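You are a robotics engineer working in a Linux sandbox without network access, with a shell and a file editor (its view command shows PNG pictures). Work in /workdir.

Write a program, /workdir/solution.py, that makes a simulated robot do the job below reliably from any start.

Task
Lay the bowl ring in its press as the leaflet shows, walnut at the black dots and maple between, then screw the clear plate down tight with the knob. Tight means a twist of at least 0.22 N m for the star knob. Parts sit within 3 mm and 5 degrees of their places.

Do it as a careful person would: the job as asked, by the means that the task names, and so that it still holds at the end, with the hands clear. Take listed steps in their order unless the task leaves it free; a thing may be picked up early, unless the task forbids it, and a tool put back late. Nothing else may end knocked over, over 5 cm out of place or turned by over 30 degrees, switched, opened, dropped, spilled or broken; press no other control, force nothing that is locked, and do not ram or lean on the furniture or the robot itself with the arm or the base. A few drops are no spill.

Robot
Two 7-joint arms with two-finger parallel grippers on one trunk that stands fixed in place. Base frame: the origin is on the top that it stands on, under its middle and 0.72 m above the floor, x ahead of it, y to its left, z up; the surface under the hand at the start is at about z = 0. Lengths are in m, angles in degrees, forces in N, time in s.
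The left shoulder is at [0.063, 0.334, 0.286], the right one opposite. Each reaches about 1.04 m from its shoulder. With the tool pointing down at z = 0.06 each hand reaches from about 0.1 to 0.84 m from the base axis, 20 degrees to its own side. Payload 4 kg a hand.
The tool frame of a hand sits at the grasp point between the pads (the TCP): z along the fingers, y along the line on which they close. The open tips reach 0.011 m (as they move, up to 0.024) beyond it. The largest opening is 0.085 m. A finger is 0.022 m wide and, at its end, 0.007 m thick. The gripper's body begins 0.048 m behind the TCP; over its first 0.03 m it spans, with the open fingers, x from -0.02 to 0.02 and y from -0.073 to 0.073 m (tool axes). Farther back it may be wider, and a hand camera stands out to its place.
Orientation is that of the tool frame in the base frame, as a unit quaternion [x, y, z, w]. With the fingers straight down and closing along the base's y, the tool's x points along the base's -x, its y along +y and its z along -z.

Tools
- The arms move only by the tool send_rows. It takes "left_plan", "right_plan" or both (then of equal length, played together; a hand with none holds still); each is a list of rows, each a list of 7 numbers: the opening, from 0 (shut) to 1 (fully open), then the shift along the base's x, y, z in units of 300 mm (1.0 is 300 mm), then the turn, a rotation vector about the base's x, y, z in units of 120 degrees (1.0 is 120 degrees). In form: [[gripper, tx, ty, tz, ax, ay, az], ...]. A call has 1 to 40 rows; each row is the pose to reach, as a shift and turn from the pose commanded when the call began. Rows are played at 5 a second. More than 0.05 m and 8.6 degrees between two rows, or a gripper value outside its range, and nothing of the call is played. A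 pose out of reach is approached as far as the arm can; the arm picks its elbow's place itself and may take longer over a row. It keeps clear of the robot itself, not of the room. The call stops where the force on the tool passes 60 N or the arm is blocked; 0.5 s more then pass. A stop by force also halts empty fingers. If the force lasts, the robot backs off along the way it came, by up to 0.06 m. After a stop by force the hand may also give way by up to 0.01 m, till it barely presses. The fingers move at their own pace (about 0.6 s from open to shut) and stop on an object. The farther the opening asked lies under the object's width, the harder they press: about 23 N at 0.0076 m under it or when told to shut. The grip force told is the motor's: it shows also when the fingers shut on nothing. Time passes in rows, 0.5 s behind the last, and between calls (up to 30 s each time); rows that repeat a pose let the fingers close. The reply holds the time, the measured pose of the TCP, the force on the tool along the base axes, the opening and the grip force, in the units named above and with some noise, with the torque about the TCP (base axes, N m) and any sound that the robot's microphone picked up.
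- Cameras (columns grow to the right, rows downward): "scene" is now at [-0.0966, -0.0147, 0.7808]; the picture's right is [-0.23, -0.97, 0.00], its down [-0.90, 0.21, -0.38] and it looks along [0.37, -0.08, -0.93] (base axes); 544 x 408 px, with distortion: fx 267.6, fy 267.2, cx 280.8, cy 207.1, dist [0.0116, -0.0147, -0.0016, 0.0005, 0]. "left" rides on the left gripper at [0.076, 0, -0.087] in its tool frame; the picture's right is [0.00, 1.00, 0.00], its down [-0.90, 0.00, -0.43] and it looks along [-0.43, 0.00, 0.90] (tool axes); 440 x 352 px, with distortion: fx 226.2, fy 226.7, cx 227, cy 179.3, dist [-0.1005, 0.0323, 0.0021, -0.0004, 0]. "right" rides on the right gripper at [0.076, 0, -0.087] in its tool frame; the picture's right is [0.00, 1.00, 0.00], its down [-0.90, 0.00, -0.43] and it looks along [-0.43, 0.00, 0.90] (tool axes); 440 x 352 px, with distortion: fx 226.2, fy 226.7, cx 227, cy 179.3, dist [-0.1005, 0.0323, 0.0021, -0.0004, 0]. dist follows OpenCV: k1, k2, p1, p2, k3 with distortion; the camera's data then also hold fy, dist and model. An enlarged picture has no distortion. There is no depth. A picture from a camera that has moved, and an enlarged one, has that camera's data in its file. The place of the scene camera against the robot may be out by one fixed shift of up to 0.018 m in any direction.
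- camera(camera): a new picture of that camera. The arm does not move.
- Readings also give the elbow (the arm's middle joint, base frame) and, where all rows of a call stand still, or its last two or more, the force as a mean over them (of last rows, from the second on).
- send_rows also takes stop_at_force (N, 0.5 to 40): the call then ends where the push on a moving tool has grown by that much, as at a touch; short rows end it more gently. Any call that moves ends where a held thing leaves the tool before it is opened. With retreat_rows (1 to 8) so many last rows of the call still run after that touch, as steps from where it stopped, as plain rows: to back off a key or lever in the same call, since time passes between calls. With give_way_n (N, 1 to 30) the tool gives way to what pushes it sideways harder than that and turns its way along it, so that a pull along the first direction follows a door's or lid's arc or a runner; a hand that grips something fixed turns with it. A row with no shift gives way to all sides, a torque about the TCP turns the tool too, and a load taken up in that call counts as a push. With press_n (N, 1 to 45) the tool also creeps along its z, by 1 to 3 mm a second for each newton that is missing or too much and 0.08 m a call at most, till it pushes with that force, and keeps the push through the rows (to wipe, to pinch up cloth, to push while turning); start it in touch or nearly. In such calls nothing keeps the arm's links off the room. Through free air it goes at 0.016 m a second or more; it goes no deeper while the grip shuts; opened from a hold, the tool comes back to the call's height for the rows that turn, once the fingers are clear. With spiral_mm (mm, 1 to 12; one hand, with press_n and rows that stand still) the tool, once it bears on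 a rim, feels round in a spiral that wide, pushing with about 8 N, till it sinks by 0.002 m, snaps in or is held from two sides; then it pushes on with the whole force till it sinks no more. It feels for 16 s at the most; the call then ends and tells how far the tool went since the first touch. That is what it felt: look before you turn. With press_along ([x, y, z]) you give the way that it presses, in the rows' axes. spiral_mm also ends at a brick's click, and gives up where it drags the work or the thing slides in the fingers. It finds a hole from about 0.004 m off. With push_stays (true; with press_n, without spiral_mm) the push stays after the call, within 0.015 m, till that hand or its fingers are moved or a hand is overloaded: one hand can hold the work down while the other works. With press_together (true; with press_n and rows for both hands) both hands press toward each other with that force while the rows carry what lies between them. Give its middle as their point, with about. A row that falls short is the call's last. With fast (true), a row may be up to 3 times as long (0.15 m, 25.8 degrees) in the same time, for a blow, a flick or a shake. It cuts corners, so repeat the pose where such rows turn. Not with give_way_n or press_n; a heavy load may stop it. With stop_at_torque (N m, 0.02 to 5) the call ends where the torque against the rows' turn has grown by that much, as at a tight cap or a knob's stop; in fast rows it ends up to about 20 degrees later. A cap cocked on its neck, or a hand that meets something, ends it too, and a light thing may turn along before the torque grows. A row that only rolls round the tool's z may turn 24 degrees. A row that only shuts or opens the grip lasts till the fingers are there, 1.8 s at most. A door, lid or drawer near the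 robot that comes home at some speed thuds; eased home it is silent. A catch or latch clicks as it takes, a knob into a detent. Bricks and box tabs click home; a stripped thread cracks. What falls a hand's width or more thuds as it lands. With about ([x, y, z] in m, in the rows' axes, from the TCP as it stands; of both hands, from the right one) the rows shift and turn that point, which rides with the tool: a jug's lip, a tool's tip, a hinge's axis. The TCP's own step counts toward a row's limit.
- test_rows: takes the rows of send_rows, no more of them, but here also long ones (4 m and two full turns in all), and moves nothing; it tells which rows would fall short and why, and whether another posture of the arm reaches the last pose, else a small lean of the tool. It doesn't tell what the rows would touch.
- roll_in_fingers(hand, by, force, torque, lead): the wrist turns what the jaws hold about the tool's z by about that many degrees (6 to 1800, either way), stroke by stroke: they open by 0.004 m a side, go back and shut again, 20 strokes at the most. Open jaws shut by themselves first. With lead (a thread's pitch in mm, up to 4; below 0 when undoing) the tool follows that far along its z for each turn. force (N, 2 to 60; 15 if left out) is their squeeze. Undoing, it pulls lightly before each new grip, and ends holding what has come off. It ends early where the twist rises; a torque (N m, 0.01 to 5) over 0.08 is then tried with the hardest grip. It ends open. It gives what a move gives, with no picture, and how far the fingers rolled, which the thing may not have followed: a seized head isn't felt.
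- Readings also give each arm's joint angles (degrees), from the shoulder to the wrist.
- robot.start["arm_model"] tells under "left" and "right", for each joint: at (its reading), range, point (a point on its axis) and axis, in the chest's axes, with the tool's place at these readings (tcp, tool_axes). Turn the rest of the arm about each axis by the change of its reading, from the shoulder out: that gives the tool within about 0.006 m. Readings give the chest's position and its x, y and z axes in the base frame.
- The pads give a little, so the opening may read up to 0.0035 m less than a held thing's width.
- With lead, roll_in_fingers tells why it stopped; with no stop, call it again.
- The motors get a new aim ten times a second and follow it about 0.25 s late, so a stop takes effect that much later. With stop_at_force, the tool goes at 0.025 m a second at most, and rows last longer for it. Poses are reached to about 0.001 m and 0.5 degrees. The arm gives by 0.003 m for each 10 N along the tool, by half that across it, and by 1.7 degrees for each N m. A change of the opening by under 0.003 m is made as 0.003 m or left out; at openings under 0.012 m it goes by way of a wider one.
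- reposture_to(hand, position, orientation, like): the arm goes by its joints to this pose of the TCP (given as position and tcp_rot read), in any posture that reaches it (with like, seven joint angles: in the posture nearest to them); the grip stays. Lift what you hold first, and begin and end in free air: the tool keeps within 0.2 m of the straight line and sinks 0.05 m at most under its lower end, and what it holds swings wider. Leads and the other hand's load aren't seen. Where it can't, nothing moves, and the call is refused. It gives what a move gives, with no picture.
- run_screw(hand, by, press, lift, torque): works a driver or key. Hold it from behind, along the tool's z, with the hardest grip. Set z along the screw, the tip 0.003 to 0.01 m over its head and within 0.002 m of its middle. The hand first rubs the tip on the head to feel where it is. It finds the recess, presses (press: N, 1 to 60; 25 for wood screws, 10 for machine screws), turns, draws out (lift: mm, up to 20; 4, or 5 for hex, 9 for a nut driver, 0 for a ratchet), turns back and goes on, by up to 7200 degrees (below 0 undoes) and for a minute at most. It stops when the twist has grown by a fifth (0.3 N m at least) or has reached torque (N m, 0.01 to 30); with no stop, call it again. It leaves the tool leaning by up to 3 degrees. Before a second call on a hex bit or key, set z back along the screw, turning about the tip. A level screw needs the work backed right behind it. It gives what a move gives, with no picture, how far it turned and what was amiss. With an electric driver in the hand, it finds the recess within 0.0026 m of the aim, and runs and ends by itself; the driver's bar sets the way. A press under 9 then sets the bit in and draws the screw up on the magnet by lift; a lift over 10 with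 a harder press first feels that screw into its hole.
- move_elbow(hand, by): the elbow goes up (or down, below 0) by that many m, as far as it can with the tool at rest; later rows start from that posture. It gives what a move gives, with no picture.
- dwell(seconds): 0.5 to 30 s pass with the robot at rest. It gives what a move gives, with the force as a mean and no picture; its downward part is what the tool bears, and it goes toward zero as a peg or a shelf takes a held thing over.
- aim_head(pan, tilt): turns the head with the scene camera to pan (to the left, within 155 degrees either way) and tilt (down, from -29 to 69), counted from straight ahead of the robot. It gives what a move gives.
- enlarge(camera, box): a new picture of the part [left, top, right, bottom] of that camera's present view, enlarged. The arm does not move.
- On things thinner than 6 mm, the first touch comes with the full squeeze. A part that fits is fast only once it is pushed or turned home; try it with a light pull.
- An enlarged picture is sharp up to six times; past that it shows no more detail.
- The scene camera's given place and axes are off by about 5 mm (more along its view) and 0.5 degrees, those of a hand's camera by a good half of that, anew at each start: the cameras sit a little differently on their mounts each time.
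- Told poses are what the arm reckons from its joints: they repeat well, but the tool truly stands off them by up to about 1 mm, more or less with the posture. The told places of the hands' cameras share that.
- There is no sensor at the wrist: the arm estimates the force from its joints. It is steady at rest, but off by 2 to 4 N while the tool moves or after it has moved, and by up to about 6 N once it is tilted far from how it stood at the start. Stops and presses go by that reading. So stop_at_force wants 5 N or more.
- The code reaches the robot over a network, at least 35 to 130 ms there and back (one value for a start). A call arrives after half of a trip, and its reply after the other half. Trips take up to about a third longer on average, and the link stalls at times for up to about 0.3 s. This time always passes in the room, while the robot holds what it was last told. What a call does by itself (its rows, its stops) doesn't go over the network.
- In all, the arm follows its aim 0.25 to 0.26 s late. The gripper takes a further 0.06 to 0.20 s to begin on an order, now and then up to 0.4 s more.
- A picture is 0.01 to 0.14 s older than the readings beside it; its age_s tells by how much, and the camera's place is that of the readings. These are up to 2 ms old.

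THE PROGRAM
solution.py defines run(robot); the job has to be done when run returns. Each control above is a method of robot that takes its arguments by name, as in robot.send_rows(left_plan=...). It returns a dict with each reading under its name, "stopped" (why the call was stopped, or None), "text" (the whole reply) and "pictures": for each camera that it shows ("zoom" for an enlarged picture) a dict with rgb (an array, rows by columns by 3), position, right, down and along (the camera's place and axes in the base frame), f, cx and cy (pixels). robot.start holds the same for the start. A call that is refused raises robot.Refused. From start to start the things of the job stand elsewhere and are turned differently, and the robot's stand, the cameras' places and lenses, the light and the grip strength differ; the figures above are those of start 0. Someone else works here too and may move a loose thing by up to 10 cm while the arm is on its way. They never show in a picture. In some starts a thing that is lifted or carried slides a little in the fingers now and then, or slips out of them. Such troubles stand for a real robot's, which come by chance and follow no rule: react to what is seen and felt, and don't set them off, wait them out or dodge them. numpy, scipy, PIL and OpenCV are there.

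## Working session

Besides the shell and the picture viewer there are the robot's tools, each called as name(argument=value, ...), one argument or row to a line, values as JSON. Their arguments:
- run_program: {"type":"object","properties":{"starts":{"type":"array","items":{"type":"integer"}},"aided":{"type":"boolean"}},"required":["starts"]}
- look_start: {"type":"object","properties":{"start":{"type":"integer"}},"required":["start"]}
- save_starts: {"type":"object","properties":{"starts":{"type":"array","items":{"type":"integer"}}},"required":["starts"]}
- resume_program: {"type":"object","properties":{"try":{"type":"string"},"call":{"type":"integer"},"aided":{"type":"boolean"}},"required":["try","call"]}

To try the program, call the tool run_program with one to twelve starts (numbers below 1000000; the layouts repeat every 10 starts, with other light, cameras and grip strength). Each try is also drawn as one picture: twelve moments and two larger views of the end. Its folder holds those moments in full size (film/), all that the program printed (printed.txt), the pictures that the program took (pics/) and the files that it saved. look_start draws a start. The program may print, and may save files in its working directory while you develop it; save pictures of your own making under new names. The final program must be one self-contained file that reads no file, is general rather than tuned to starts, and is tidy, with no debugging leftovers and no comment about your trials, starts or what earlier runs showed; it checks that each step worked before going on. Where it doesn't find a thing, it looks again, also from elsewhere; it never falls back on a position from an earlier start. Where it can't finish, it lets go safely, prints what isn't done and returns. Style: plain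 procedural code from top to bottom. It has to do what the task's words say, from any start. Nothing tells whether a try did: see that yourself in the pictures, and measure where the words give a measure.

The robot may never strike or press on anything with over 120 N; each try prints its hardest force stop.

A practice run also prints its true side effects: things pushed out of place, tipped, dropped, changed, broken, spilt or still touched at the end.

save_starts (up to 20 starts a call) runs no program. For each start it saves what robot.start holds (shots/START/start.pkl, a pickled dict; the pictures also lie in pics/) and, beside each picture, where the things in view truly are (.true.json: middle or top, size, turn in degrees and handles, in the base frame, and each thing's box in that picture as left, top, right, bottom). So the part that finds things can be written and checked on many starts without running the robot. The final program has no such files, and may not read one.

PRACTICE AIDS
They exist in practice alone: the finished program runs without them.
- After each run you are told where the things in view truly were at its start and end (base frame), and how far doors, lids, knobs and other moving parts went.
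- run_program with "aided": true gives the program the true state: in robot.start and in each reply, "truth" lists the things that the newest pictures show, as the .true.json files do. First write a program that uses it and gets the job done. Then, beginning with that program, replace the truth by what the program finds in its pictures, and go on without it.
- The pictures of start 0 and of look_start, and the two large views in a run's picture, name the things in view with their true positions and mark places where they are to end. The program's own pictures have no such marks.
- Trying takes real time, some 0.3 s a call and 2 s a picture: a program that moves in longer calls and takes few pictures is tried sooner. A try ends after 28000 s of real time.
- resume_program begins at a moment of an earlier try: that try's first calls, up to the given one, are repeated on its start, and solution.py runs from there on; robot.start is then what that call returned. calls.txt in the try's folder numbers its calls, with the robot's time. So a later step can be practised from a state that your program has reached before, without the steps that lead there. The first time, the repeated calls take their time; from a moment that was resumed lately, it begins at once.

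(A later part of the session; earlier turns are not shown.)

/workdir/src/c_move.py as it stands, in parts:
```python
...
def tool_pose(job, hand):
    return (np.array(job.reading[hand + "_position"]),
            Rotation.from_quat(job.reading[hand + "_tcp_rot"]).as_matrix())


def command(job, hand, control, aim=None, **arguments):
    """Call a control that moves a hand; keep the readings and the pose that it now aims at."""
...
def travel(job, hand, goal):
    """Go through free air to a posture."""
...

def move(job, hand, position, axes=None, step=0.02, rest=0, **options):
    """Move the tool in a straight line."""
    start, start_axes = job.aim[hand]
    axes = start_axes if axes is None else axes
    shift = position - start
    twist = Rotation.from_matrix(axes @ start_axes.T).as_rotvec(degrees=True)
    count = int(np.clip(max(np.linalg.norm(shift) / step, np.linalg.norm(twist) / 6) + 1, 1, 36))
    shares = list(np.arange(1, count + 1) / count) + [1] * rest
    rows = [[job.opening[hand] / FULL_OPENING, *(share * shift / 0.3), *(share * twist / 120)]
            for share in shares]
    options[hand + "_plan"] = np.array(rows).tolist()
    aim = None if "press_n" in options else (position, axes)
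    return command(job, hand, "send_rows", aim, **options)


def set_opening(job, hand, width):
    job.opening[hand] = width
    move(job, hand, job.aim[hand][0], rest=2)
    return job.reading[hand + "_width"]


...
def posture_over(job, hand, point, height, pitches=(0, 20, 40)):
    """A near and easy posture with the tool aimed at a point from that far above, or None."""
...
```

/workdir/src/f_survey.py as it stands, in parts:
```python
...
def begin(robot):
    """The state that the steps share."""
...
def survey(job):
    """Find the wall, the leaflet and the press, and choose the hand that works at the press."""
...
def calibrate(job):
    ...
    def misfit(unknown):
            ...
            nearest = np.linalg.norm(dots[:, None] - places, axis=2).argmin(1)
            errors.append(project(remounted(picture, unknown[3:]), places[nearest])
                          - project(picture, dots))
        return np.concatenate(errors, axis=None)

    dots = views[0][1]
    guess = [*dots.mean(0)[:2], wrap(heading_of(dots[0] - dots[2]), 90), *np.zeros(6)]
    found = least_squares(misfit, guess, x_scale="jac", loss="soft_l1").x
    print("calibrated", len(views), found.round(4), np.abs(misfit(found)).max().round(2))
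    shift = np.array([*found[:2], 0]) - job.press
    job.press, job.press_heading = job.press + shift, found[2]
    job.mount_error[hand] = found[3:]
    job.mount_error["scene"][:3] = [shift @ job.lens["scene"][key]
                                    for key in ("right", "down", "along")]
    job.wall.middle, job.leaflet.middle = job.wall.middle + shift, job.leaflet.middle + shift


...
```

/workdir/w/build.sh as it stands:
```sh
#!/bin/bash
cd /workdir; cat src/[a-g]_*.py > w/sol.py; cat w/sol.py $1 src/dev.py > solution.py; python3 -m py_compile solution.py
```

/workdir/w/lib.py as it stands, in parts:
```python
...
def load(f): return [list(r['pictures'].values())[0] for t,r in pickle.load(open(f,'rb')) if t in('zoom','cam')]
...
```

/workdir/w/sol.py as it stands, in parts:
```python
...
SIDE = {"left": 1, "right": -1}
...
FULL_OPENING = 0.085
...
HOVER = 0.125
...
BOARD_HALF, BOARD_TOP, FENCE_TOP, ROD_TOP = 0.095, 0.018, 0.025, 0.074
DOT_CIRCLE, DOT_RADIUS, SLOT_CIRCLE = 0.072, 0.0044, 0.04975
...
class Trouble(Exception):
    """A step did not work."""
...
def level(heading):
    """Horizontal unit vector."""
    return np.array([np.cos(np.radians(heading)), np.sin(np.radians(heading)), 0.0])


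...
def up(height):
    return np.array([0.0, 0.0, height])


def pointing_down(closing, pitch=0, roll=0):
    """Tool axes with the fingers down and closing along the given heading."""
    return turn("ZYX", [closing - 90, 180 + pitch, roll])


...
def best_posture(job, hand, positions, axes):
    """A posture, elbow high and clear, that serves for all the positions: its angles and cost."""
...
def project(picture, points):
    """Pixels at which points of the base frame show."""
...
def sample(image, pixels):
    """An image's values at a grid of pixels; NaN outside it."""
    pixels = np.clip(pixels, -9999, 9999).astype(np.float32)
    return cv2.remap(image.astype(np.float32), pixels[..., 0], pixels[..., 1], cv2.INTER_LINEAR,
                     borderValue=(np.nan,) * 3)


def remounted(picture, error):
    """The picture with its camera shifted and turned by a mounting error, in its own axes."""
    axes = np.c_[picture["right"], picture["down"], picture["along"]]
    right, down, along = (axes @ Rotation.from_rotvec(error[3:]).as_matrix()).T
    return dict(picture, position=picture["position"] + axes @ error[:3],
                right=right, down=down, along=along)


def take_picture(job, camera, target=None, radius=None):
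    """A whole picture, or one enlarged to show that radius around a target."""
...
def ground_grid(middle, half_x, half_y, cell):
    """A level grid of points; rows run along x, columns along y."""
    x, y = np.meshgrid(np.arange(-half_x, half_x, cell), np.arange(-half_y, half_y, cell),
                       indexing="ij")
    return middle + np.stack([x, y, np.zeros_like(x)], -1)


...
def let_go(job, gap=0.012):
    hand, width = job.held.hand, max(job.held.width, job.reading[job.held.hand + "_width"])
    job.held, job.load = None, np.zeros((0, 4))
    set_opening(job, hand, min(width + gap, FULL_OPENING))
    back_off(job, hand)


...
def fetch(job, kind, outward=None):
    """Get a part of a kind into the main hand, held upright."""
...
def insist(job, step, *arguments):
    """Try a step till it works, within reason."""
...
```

View /workdir/w/a.png

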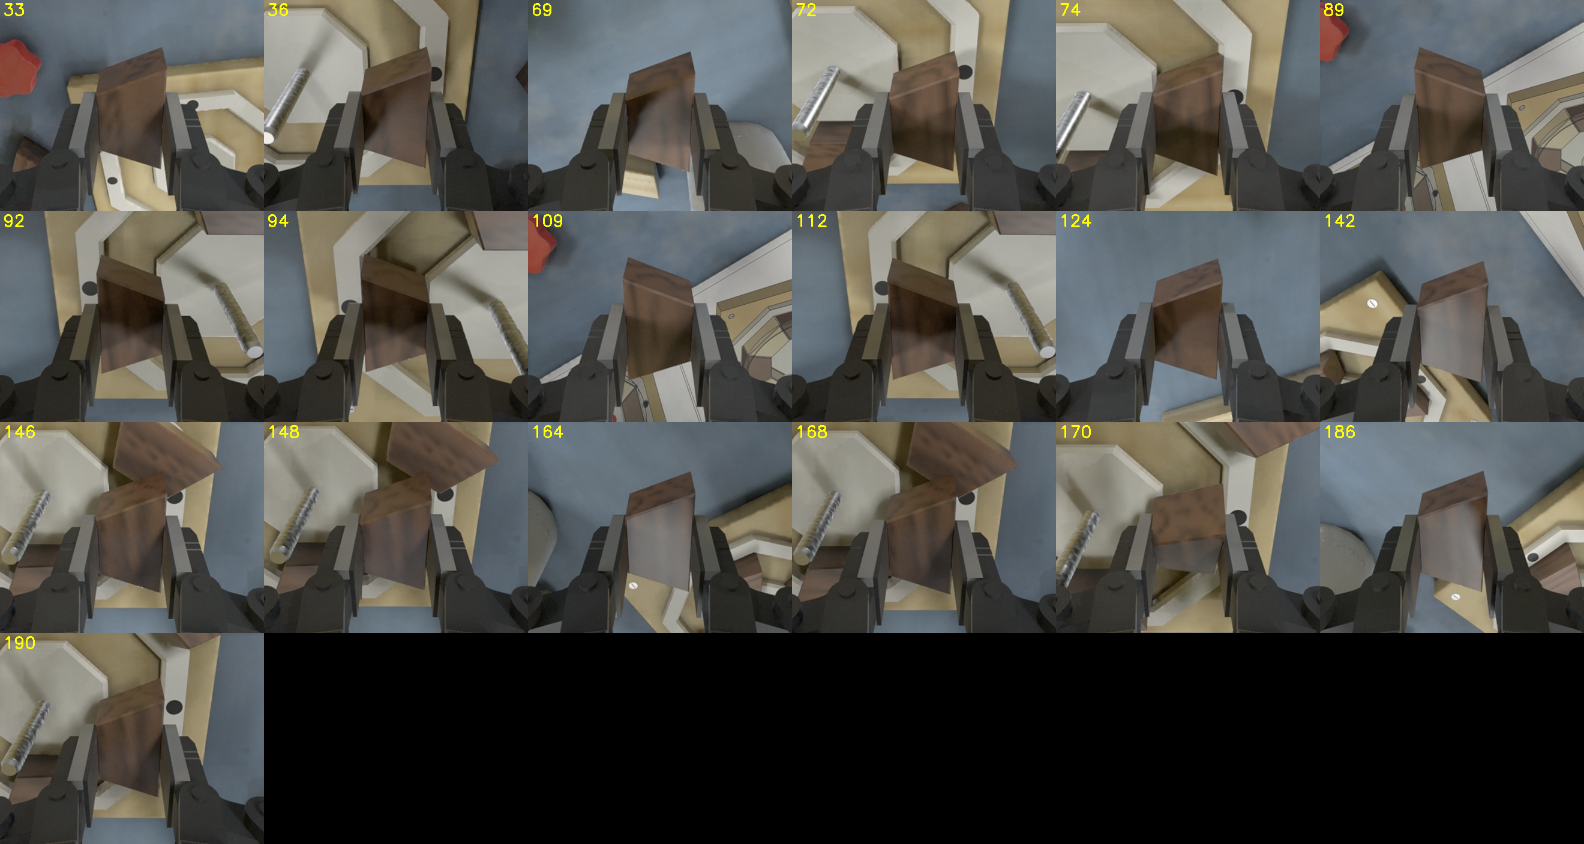

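```bash
cd /workdir; sed -n '100,106p' runs/012_start7/calls.txt | cut -c1-400; sed -n '188,196p' runs/012_start4/calls.txt | cut -c1-150;  grep -n "#19[0-9] " runs/012_start4/printed.txt | cut -c1-140
```

```text
100 224.3 s send_rows
101 225.9 s send_rows
102 227.6 s send_rows
103 227.7 s camera
104 228.8 s send_rows
105 228.9 s camera
106 230.0 s send_rows
188 383.8 s reposture_to
189 384.9 s send_rows
190 385.0 s enlarge
191 387.1 s send_rows
192 388.5 s send_rows
193 389.9 s send_rows
194 389.9 s enlarge
195 392.2 s reposture_to
196 397.6 s reposture_to
259:   #190 enlarge 
260:   #191 send_ 387.1s r [0.1607, 0.15, 0.0541] [-1.8, -0.7, 3.2] 0.0281 21.0 [89, 42, 18, 96, -18, 43, -152] stopped in row 2 (right hand
262:   #192 send_ 388.5s r [0.1617, 0.15, 0.0541] [-1.0, 0.5, 0.6] 0.034 0.1 [89, 42, 18, 96, -18, 43, -152]
263:   #193 send_ 389.9s r [0.1621, 0.15, 0.125] [-1.5, -0.2, -0.1] 0.034 0.1 [91, 36, 21, 93, -15, 53, -154]
264:   #194 enlarge 
265:   #195 repos 392.2s r [0.1763, -0.042, 0.1992] [-1.4, -1.0, -1.3] 0.034 0.1 [112, 10, 52, 120, -10, 53, -130]
266:   #196 repos 397.6s r [0.4106, -0.5026, 0.2545] [-0.8, 0.2, -0.5] 0.034 0.1 [6, 16, 42, 100, -12, 67, -137]
267:   #197 repos 405.3s r [0.0602, -0.6927, 0.2677] [1.3, 0.3, -0.3] 0.034 0.0 [-87, 10, 2, 103, 0, 67, 0]
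268:   #198 camera 
269:   #199 send_ 406.8s l [0.0599, 0.6922, 0.2682] [1.3, 1.4, 2.3] 0.0851 0.0 [-87, 9, 3, 103, 0, 67, 0]
```

```bash
cd /workdir; python3 - <<'E'
def sub(f,a,b):
    s=open(f).read(); assert s.count(a)==1,(f,a,s.count(a)); open(f,'w').write(s.replace(a,b))
def cut(f,a,b,new):
    s=open(f).read(); i=s.index(a); j=s.index(b,i) if b else len(s); open(f,'w').write(s[:i]+new+s[j:])
f='src/c_move.py'
cut(f,'def move','def set_opening','''def play(job, hand, shifts, twists, aim=None, **options):
    """Play rows of shifts and turns from the commanded pose."""
    opening = np.full(len(shifts), job.opening[hand] / FULL_OPENING)
    options[hand + "_plan"] = np.c_[opening, shifts / 0.3, twists / 120].tolist()
    return command(job, hand, "send_rows", aim, **options)


def move(job, hand, position, axes=None, rest=0, **options):
    """Move the tool in a straight line."""
    start, start_axes = job.aim[hand]
    axes = start_axes if axes is None else axes
    shift = position - start
    twist = Rotation.from_matrix(axes @ start_axes.T).as_rotvec(degrees=True)
    count = int(max(np.linalg.norm(shift) / 0.02, np.linalg.norm(twist) / 6) + 1)
    shares = np.minimum(np.arange(1, count + rest + 1) / count, 1)[:, None]
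    return play(job, hand, shares * shift, shares * twist, (position, axes), **options)


''')
sub('src/f_survey.py','''print("calibrated", len(views), found.round(4), np.abs(misfit(found)).max().round(2))''','''print("calibrated", len(views), found.round(5).tolist(), np.abs(misfit(found)).max().round(2))''')
E
cat >> src/dev.py <<'E'

def revive(robot, name, found=None):
    L = pickle.load(open(f'/workdir/runs/{name}/log.pkl', 'rb'))
    job = begin(SimpleNamespace(start=L[0][2])); survey(job); del L
    if found is None:
        line = [l for l in open(f'/workdir/runs/{name}/printed.txt') if l.startswith('calibrated')][0]
        found = eval(line[line.index('['):line.index(']') + 1])
    found = np.array(found); shift = np.array([*found[:2], 0]) - job.press
    job.press, job.press_heading = job.press + shift, found[2]
    job.mount_error[job.main] = found[3:]
    job.mount_error["scene"][:3] = [shift @ job.lens["scene"][key] for key in ("right", "down", "along")]
    job.wall.middle, job.leaflet.middle = job.wall.middle + shift, job.leaflet.middle + shift
    job.robot = robot; job.reading.update(robot.start)
    for h in SIDE: job.aim[h] = tool_pose(job, h); job.opening[h] = min(0.085, job.reading[h + '_width'])
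    return job
E
cat > src/h_lay.py <<'E'
# ---------------------------------------------------------------- laying the ring

def lower(job, place, height):
    """Go down over a place till the held part bears on something; gives the tool's height."""
    move(job, job.main, place + up(height), stop_at_force=8)
    return job.reading[job.main + "_position"][2]


def wiggle(job, outward, size):
    """Press lightly and circle ever less widely, so that a segment slips off the chamfers."""
    angles = np.radians(np.arange(1, 25) * 45)[:, None]
    sizes = size * np.clip(np.linspace(1.6, 0, 24), 0, 1)[:, None]
    shifts = sizes * (np.sin(angles) * level(outward + 90) + 0.6 * np.cos(angles) * level(outward))
    play(job, job.main, shifts, np.zeros_like(shifts), press_n=8)


def lay_segment(job, kind, outward):
    """Rest a segment on the fence, where the gap is wider, slide it inward and seat it."""
    fetch(job, kind, outward)
    hand, axes = job.main, pointing_down(outward + job.held.grip)
    slot = job.press + SLOT_CIRCLE * level(outward)
    beside = slot + 0.005 * level(outward)
    travel(job, hand, best_posture(job, hand, slot + up(HOVER), axes)[0])
    move(job, hand, beside + up(0.085), axes)
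    on_fence = lower(job, beside, 0.053)
    print("   fence", on_fence)
    if not 0.055 < on_fence < 0.068:
        raise Trouble(f"the {kind} did not come down on the fence")
    move(job, hand, slot + up(on_fence + 0.001), axes)
    for size in (0.002, 0.0035, None):
        depth = on_fence - lower(job, slot, on_fence - 0.012)
        print("   depth", round(depth, 4))
        if depth > FENCE_TOP - BOARD_TOP - 0.0012:
            break
        if size is None:
            raise Trouble(f"the {kind} did not go into its place")
        wiggle(job, outward, size)
        move(job, hand, slot + up(job.aim[hand][0][2] + 0.003), axes)
    let_go(job, 0.006)


E
sed -i 's/\[a-g\]_/[a-k]_/' w/build.sh
cat > src/x3.py <<'E'
def sweep(job):
    hand = job.main
    set_opening(job, hand, FULL_OPENING)
    for closing in range(0, 360, 45):
        axes = pointing_down(closing)
        q = best_posture(job, hand, job.press + up(0.17) - 0.015 * axes[:, 0], axes)[0]
        if q is not None:
            travel(job, hand, q); take_picture(job, hand, job.press + up(0.03), 0.11)
    print('translate')
    axes = pointing_down(0)
    for dx, dy in ((0, 0), (0.05, 0), (0, 0.05), (-0.04, 0), (0, -0.05)):
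        q = best_posture(job, hand, job.press + [dx, dy, 0.17] - 0.015 * axes[:, 0], axes)[0]
        if q is not None:
            travel(job, hand, q); take_picture(job, hand, job.press + up(0.03), 0.11)

def run(robot):
    job = revive(robot, '012_start4', [0.2116, 0.1498, -0.2503, 0.0004, -0.0028, -0.0008, -0.0029, 0.0015, 0.0005])
    hand = job.main
    insist(job, lay_segment, "maple", 135)
    fetch(job, "maple")
    travel(job, hand, posture_over(job, hand, job.press + [0.035, -0.045, 0], HOVER, [0]))
    let_go(job)
    sweep(job)
E
w/build.sh src/x3.py
```

```text
(no output)
```

resume_program(
  try="012_start4",
  call=193,
  aided=true,
)

```text
start 4: the program crashed; ended at 482 s after 50 calls; force stops 0; side effects: none; picture: runs/013_start4/film.png
truly, at the start (base frame, m): walnut segment middle [0.249, 0.021, 0.011], turned 83.0 degrees; maple segment middle [0.032, 0.238, 0.011], turned 94.0 degrees; walnut segment middle [0.358, 0.141, 0.011], turned -116.0 degrees; walnut segment middle [0.194, 0.371, 0.011], turned 156.0 degrees; maple segment middle [0.206, -0.058, 0.011], turned -150.0 degrees; walnut segment middle [0.317, -0.208, 0.011], turned -96.0 degrees; maple segment middle [0.298, 0.357, 0.011], turned 119.0 degrees; press plate middle [0.318, 0.475, 0.014], turned -89.0 degrees; star knob middle [0.344, 0.035, 0.012], turned 123.0 degrees; bowl ring leaflet middle [0.528, 0.162, 0.133], turned -81.0 degrees; long walnut strip middle [0.47, 0.65, 0.011], turned -22.0 degrees
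truly, at the end (base frame, m): walnut segment middle [0.26, 0.15, 0.029], turned -90.0 degrees; maple segment middle [0.032, 0.238, 0.011], turned 94.0 degrees; walnut segment middle [0.161, 0.15, 0.029], turned 90.0 degrees; walnut segment middle [0.214, 0.199, 0.031], turned -1.0 degrees; maple segment middle [0.176, 0.186, 0.029], turned 45.0 degrees; walnut segment middle [0.14, 0.092, 0.033], turned -47.0 degrees; maple segment middle [0.291, 0.321, 0.011], turned 118.0 degrees; press plate middle [0.318, 0.475, 0.014], turned -89.0 degrees; star knob middle [0.344, 0.035, 0.012], turned 123.0 degrees; bowl ring leaflet middle [0.528, 0.162, 0.133], turned -81.0 degrees; long walnut strip middle [0.47, 0.65, 0.011], turned -22.0 degrees
1.5, -0.5, -0.4] 0.0281 21.1 [64, 59, -2, 57, -10, 55, 58]
   #41 send_ 469.2s r [0.2927, 0.316, 0.0355] [0.4, 0.5, 0.6] 0.0281 20.5 [64, 61, -3, 57, -9, 53, 58] stopped in row 1 (right hand): the force on the tool changed by as much as was asked; the commanded pose now lies on the row's line, as far along as the tool got
   #42 send_ 470.8s r [0.2927, 0.316, 0.0354] [0.5, 0.7, 0.2] 0.04 0.0 [64, 61, -3, 57, -9, 53, 58]
   #43 send_ 472.4s r [0.3033, 0.2968, 0.1251] [-2.7, 0.5, -1.1] 0.04 0.0 [62, 53, -3, 57, -8, 62, 58]
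grasp maple right 0 29 0.028 True 0.3
   #44 send_ 473.8s r [0.3031, 0.2981, 0.1246] [-2.6, 0.1, -1.1] 0.0461 0.2 [62, 53, -3, 57, -8, 62, 58]
   #45 repos 475.6s r [0.2893, 0.3203, 0.1247] [-1.6, 0.8, 0.1] 0.0461 0.2 [71, 63, 2, 32, -2, 83, 49]
   #46 enlarge 
   look right maple [('maple', array([0.291, 0.32 ]))]
   located [0.291  0.3211 0.011 ] -241.7 True 0.75
   #47 send_ 477.4s r [0.2907, 0.3215, 0.0603] [-1.2, -0.3, 2.5] 0.0461 0.1 [71, 66, 2, 38, -2, 74, 48]
   #48 send_ 479.0s r [0.2907, 0.3207, 0.0335] [0.0, 0.5, -0.2] 0.0461 0.0 [70, 68, 2, 39, -2, 71, 48]
   #49 send_ 480.6s r [0.2908, 0.3209, 0.0339] [-0.1, 0.4, 0.0] 0.0281 20.7 [70, 68, 2, 39, -2, 71, 48]
   #50 send_ 482.4s r [0.2909, 0.3209, 0.1251] [-0.7, 0.5, -0.4] 0.0193 0.1 [70, 63, 1, 33, -1, 83, 48] heard: thud stopped in row 5 (right hand): the held thing left the tool; the commanded pose is now the measured one
real 96
Traceback (most recent call last):
  File "solution.py", line 1110, in run
    _run(p)
    ~~~~^^^
  File "solution.py", line 1080, in run
    fetch(job, "maple")
    ~~~~~^^^^^^^^^^^^^^
  File "solution.py", line 989, in fetch
    take(job, grasp)
    ~~~~^^^^^^^^^^^^
  File "solution.py", line 923, in take
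    move(job, hand, grasp.tool[0] * [1, 1, 0] + up(HOVER))
    ~~~~^^^^^^^^^^^^^^^^^^^^^^^^^^^^^^^^^^^^^^^^^^^^^^^^^^
  File "solution.py", line 292, in move
    return play(job, hand, shares * shift, shares * twist, (position, axes), **options)
  File "solution.py", line 281, in play
    return command(job, hand, "send_rows", aim, **options)
  File "solution.py", line 262, in command
    raise Trouble(stopped)
<run_path>.Trouble: stopped in row 5 (right hand): the held thing left the tool; the commanded pose is now the measured one
```

```bash
cd /workdir; cut -c1-150 runs/013_start4/printed.txt | grep -v "enlarge\|camera\|look\|located" | sed -n '4,24p'; python3 - <<'E'
s=open('/workdir/src/x3.py').read()
s=s.replace('''    insist(job, lay_segment, "maple", 135)
    fetch(job, "maple")
    travel(job, hand, posture_over(job, hand, job.press + [0.035, -0.045, 0], HOVER, [0]))
    let_go(job)
''','''    insist(job, lay_segment, "maple", 135)
    insist(job, stray)
''').replace('def run(robot):','''def stray(job):
    fetch(job, "maple")
    travel(job, job.main, posture_over(job, job.main, job.press + [0.035, -0.045, 0], HOVER, [0]))
    let_go(job)

def run(robot):''')
open('/workdir/src/x3.py','w').write(s)
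E
w/build.sh src/x3.py
```

```text
grasp maple right 26 -86 0.05 False 12.2
   #11 send_ 404.4s r [0.0597, -0.6921, 0.2683] [-0.1, -0.1, -1.3] 0.068 0.0 [-86, 9, 4, 103, 0, 67, 1]
TROUBLE the right arm has no clear way
grasp maple right 0 -60 0.028 True 0.1
   #12 send_ 410.1s r [0.0597, -0.6921, 0.2683] [-0.1, -0.1, -1.3] 0.0461 0.1 [-86, 9, 4, 103, 0, 67, 1]
   #13 repos 412.2s r [0.2255, -0.4065, 0.2786] [-0.2, -1.2, 0.1] 0.0461 0.0 [-59, -17, -23, 124, -7, 71, 0]
   #14 repos 418.2s r [0.2093, -0.0591, 0.1239] [0.6, 0.2, 0.0] 0.0461 0.0 [59, 17, -2, 126, 0, 36, -31]
   #16 send_ 419.9s r [0.2071, -0.058, 0.0597] [-2.4, -0.2, 0.5] 0.0461 0.1 [60, 27, -1, 130, 1, 22, -32]
   #17 send_ 421.5s r [0.2078, -0.0578, 0.0342] [-0.6, 1.1, 1.2] 0.0461 0.1 [60, 31, -1, 131, 1, 17, -32]
   #18 send_ 423.6s r [0.2078, -0.0579, 0.0342] [-0.7, 1.0, 1.3] 0.0281 24.9 [60, 31, -1, 131, 1, 16, -32]
   #19 send_ 425.2s r [0.2082, -0.0578, 0.1255] [-3.3, 0.0, -0.1] 0.0281 25.9 [59, 17, -2, 126, 1, 36, -32]
   #20 repos 433.5s r [0.2161, 0.0356, 0.2895] [-0.9, -0.2, -0.8] 0.0281 25.8 [57, 14, -11, 93, 3, 72, 117]
   #21 repos 435.7s r [0.1769, 0.185, 0.1244] [-2.9, -0.5, -0.3] 0.0281 25.2 [74, 39, -3, 84, 2, 56, 145]
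   #22 send_ 436.9s r [0.1727, 0.1882, 0.0844] [-2.6, 0.8, -0.7] 0.0281 25.8 [75, 43, -4, 85, 3, 51, 144]
   #23 send_ 439.0s r [0.173, 0.1889, 0.059] [0.4, 1.7, -0.8] 0.0281 25.7 [75, 45, -3, 87, 3, 47, 144] stopped in row 2 (right hand): the force on the
   fence 0.059
   #24 send_ 439.8s r [0.1765, 0.1845, 0.0599] [1.3, 0.0, -1.5] 0.0281 25.1 [75, 45, -3, 87, 3, 47, 145]
   #25 send_ 441.0s r [0.1763, 0.1854, 0.0554] [0.3, 0.2, -0.4] 0.0281 25.4 [75, 45, -3, 87, 3, 46, 145] stopped in row 1 (right hand): the force on t
   depth 0.0036
   #26 send_ 446.4s r [0.176, 0.1854, 0.0517] [-1.3, -0.6, 8.3] 0.0281 25.9 [74, 45, -3, 88, 3, 45, 144]
   #27 send_ 447.1s r [0.176, 0.1854, 0.0517] [-1.1, 1.8, 1.9] 0.0281 25.2 [74, 45, -4, 88, 3, 45, 144]
```

resume_program(
  try="012_start4",
  call=193,
  aided=true,
)

```text
start 4: the program ran to its end; ended at 712 s after 147 calls; force stops 0; side effects: none; picture: runs/014_start4/film.png
truly, at the start (base frame, m): walnut segment middle [0.249, 0.021, 0.011], turned 83.0 degrees; maple segment middle [0.032, 0.238, 0.011], turned 94.0 degrees; walnut segment middle [0.358, 0.141, 0.011], turned -116.0 degrees; walnut segment middle [0.194, 0.371, 0.011], turned 156.0 degrees; maple segment middle [0.206, -0.058, 0.011], turned -150.0 degrees; walnut segment middle [0.317, -0.208, 0.011], turned -96.0 degrees; maple segment middle [0.298, 0.357, 0.011], turned 119.0 degrees; press plate middle [0.318, 0.475, 0.014], turned -89.0 degrees; star knob middle [0.344, 0.035, 0.012], turned 123.0 degrees; bowl ring leaflet middle [0.528, 0.162, 0.133], turned -81.0 degrees; long walnut strip middle [0.47, 0.65, 0.011], turned -22.0 degrees
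truly, at the end (base frame, m): walnut segment middle [0.261, 0.15, 0.029], turned -90.0 degrees; maple segment middle [0.176, 0.186, 0.029], turned 45.0 degrees; walnut segment middle [0.161, 0.15, 0.029], turned 90.0 degrees; maple segment middle [0.091, 0.419, 0.011], turned 52.0 degrees; walnut segment middle [0.217, 0.2, 0.032], turned 0.0 degrees; maple segment middle [0.268, -0.1, 0.011], turned -16.0 degrees; walnut segment middle [0.14, 0.092, 0.033], turned -47.0 degrees; maple segment middle [0.224, 0.11, 0.037], turned 116.0 degrees; press plate middle [0.318, 0.475, 0.014], turned -89.0 degrees; star knob middle [0.344, 0.035, 0.012], turned 123.0 degrees; bowl ring leaflet middle [0.528, 0.162, 0.133], turned -81.0 degrees
1 0.0 [70, 72, 3, 14, -3, 93, -125]
   #114 enlarge 
   look right maple [('maple', array([0.301, 0.339]))]
   located [0.3011 0.3389 0.011 ] -236.2 True 0.75
   #115 send_ 650.6s r [0.3011, 0.3384, 0.0602] [1.0, 0.2, 0.6] 0.0461 0.0 [70, 72, 0, 26, 0, 81, -126]
   #116 send_ 652.3s r [0.3009, 0.3386, 0.0335] [-0.6, -1.2, -0.3] 0.0461 0.0 [70, 73, 0, 28, 0, 78, -126]
   #117 send_ 653.9s r [0.301, 0.3387, 0.0343] [-0.7, -0.9, -0.6] 0.0281 20.5 [70, 73, 0, 28, 0, 78, -126]
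   #118 send_ 655.4s r [0.3012, 0.3389, 0.1253] [-1.9, 1.5, -1.3] 0.0281 20.5 [70, 70, 0, 17, 0, 91, -126]
   #119 repos 659.7s r [0.2465, 0.1043, 0.1252] [-0.5, 1.0, 0.7] 0.0281 20.8 [66, 33, 0, 96, 0, 49, -66]
   #120 send_ 661.3s r [0.2466, 0.1044, 0.1252] [-0.6, 1.0, 0.8] 0.04 0.0 [66, 33, 0, 96, 0, 49, -66]
   #121 send_ 663.0s r [0.2466, 0.1044, 0.1251] [-0.6, 1.1, 0.8] 0.0851 0.0 [66, 33, 0, 96, 0, 49, -66]
   #122 repos 668.0s r [0.2113, 0.1349, 0.1703] [0.1, -2.0, -2.9] 0.0851 0.0 [70, 31, -2, 89, 1, 58, 16]
   #123 enlarge 
   #124 repos 671.2s r [0.2222, 0.1386, 0.1696] [-1.7, 0.3, -2.2] 0.0851 0.1 [69, 32, -2, 88, 1, 59, 62]
   #125 enlarge 
   #126 repos 674.4s r [0.2265, 0.1498, 0.17] [-0.6, 2.2, 0.1] 0.0851 0.1 [69, 33, -1, 85, 1, 60, 108]
   #127 enlarge 
   #128 repos 677.4s r [0.2226, 0.1602, 0.1698] [-1.6, -1.3, 0.2] 0.0851 0.0 [68, 35, -4, 83, 2, 61, 151]
   #129 enlarge 
   #130 repos 694.0s r [0.2118, 0.1646, 0.1694] [0.2, -1.5, -0.1] 0.0851 0.1 [74, 35, 2, 83, -1, 61, -162]
   #131 enlarge 
   #132 repos 697.0s r [0.2009, 0.1605, 0.1698] [-0.8, -0.4, -1.2] 0.0851 0.1 [73, 34, 0, 85, 0, 60, -119]
   #133 enlarge 
   #134 repos 700.2s r [0.1968, 0.15, 0.1697] [-0.5, -1.3, -1.0] 0.0851 0.1 [73, 33, 0, 87, 0, 59, -74]
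   #135 enlarge 
   #136 repos 703.3s r [0.2012, 0.1391, 0.1698] [-1.0, 1.5, 0.0] 0.0851 0.0 [72, 31, 0, 89, 0, 58, -28]
   #137 enlarge 
translate
   #138 repos 706.5s r [0.2119, 0.1345, 0.1699] [-1.1, -0.5, 0.4] 0.0851 0.0 [69, 31, -2, 89, 1, 58, 16]
   #139 enlarge 
   #140 repos 707.7s r [0.2614, 0.1346, 0.1701] [-0.5, 0.4, -1.0] 0.0851 0.1 [64, 33, -2, 86, 1, 60, 22]
   #141 enlarge 
   #142 repos 708.9s r [0.2114, 0.185, 0.1698] [0.3, -1.1, -0.6] 0.0851 0.1 [72, 37, -1, 79, 1, 63, 15]
   #143 enlarge 
   #144 repos 710.4s r [0.1716, 0.1347, 0.1702] [0.1, -0.9, 0.2] 0.0851 0.1 [74, 30, -2, 92, 1, 57, 12]
   #145 enlarge 
   #146 repos 711.6s r [0.2118, 0.0849, 0.1708] [-2.6, -1.2, -0.8] 0.0851 0.1 [68, 26, -2, 99, 1, 54, 19]
   #147 enlarge 
real 352
```

```bash
cd /workdir; cut -c1-150 runs/014_start4/printed.txt | grep -v "enlarge\|camera\|look\|located" | awk '!/^   #/' | head -40; python3 - <<'E'
import pickle,cv2,numpy as np
L=pickle.load(open('runs/014_start4/log.pkl','rb'))
ims=[L[i][2]['pictures']['zoom']['rgb'] for i in (123,127,131,135,141,147)]
ims=[cv2.resize(i,(520,416)) for i in ims]
cv2.imwrite('w/a.png',np.vstack([np.hstack(ims[:3]),np.hstack(ims[3:])])[...,::-1])
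print([(t['name'][:5],t['centre'],t['yaw'],t['tilt']) for t in L[147][2]['truth']])
E
```

```text
grasp maple right 26 -86 0.05 False 12.2
TROUBLE the right arm has no clear way
grasp maple right 0 -60 0.028 True 0.1
   fence 0.0589
   depth 0.0026
   depth 0.0056
   depth 0.0056
TROUBLE the maple did not go into its place
   set aside at [ 0.21 -0.06  0.  ] 0 0
grasp maple right 0 -60 0.028 True 0.0
TROUBLE stopped (right hand): the held thing left the tool; the commanded pose is now the measured one
grasp maple right 13 30 0.028 False 5.5
TROUBLE stopped in row 5 (right hand): the held thing left the tool; the commanded pose is now the measured one
grasp maple right 26 74 0.028 False 9.9
   set aside at [ 0.27 -0.1   0.  ] 0 0
grasp maple right 26 -86 0.05 False 12.6
   set aside at [0.21 0.32 0.  ] 80 0
grasp maple right 0 -96 0.028 True 1.6
   fence 0.0618
   depth 0.0036
   depth 0.0075
grasp maple right 0 -146 0.028 True 0.0
translate
real 352
[('walnu', [0.261, 0.15, 0.029], -90.0, 0), ('maple', [0.176, 0.186, 0.029], 45.0, 0), ('walnu', [0.161, 0.15, 0.029], 90.0, 0), ('maple', [0.091, 0.419, 0.011], 52.0, 0), ('walnu', [0.217, 0.2, 0.032], 0.0, 9), ('walnu', [0.14, 0.092, 0.033], -47.0, 162), ('maple', [0.224, 0.11, 0.037], 116.0, 90), ('press', [0.318, 0.475, 0.014], -89.0, 0), ('star ', [0.344, 0.035, 0.012], 123.0, 0), ('bowl ', [0.528, 0.162, 0.133], -81.0, 0)]
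```

View /workdir/w/a.png

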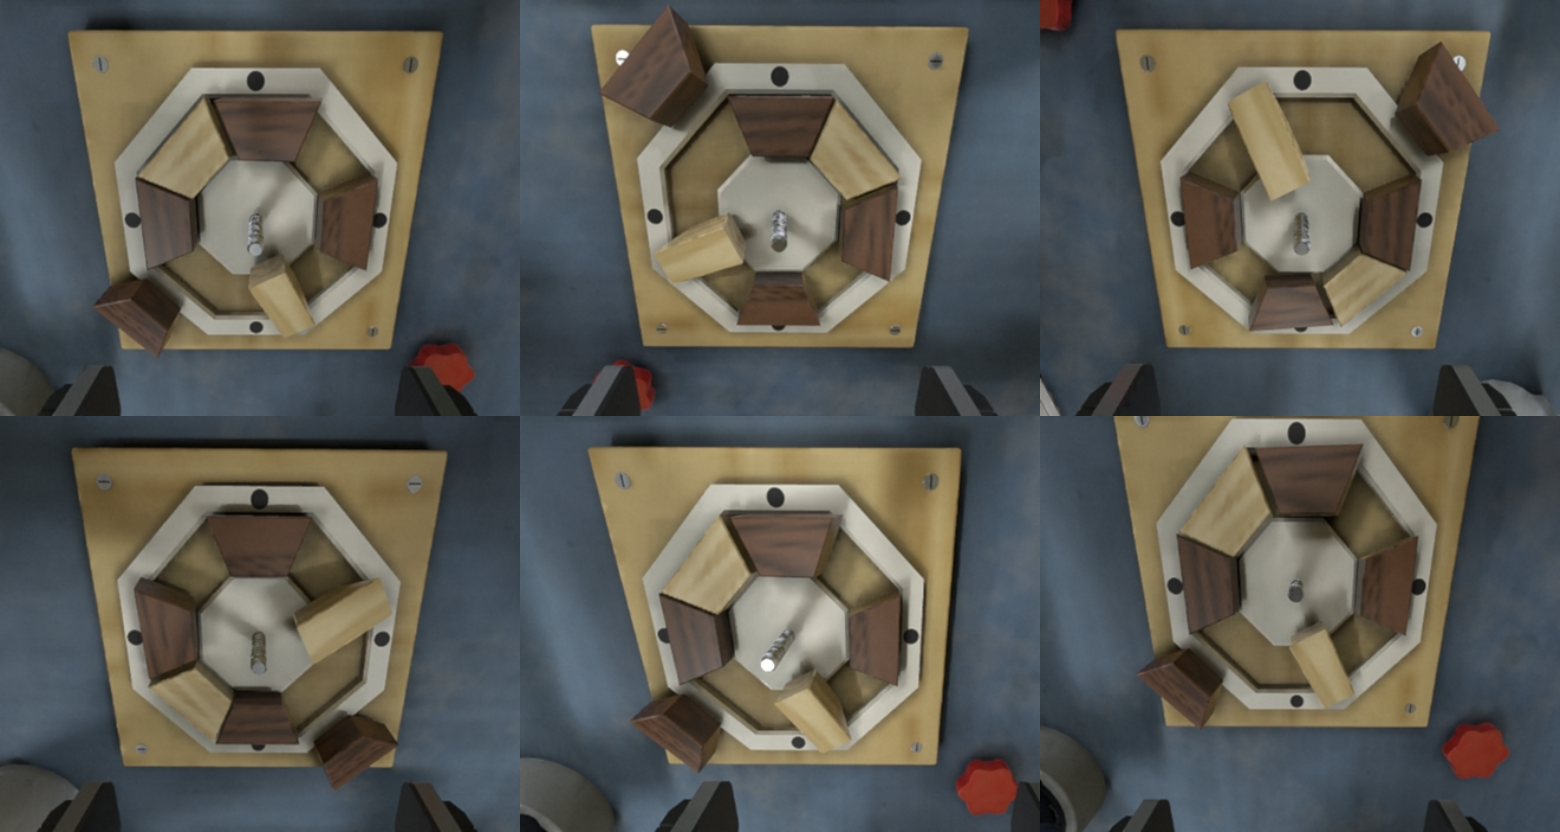

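```bash
cd /workdir; cat > w/mvs.py <<'E'
import sys,pickle,json,time; sys.path.insert(0,'w')
from sol import *
L=pickle.load(open('runs/014_start4/log.pkl','rb'))
found=np.array([0.2116, 0.1498, -0.2503, 0.0004, -0.0028, -0.0008, -0.0029, 0.0015, 0.0005])
press=np.array([*found[:2],0])
def height_map(pictures, middle, half=0.11, cell=0.001, win=2.0):
    grid=ground_grid(middle,half,half,cell)
    heights=np.arange(0,0.076,0.001)
    imgs=[]
    for p in pictures:
        log=np.log(p['rgb'].astype(np.float32)+10)
        g=cv2.GaussianBlur(log,(0,0),1.0)
        hp=g.mean(2)-cv2.GaussianBlur(log.mean(2),(0,0),4)
        hp=np.tanh(hp/0.05)*0.05
        imgs.append(np.dstack([hp*4,g[...,0]-g[...,2],g.mean(2)*0.3]))
    costs=[]
    for z in heights:
        v=np.array([sample(im,project(p,grid+up(z))) for im,p in zip(imgs,pictures)])
        v=np.nan_to_num(v)
        d=np.abs(v-np.median(v,axis=0)).sum(3)
        costs.append(cv2.GaussianBlur(np.minimum(d,0.15).mean(0),(0,0),win))
    costs=np.array(costs)
    return heights[costs.argmin(0)],costs
out=[]
for ids in ((123,125,127,129,131,133,135,137),(123,127,131,135),(139,141,143,145,147)):
    pics=[remounted(L[i][2]['pictures']['zoom'],found[3:]) for i in ids]
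    t=time.time(); H,c=height_map(pics,press); print(time.time()-t)
    out.append(cv2.resize(cv2.applyColorMap((H/0.075*255).astype(np.uint8),cv2.COLORMAP_TURBO)[::-1,::-1],(520,520),interpolation=cv2.INTER_NEAREST))
cv2.imwrite('w/a.png',np.hstack(out))
E
python3 w/mvs.py
```

```text
2.5823163986206055
1.1528339385986328
1.4429571628570557
```

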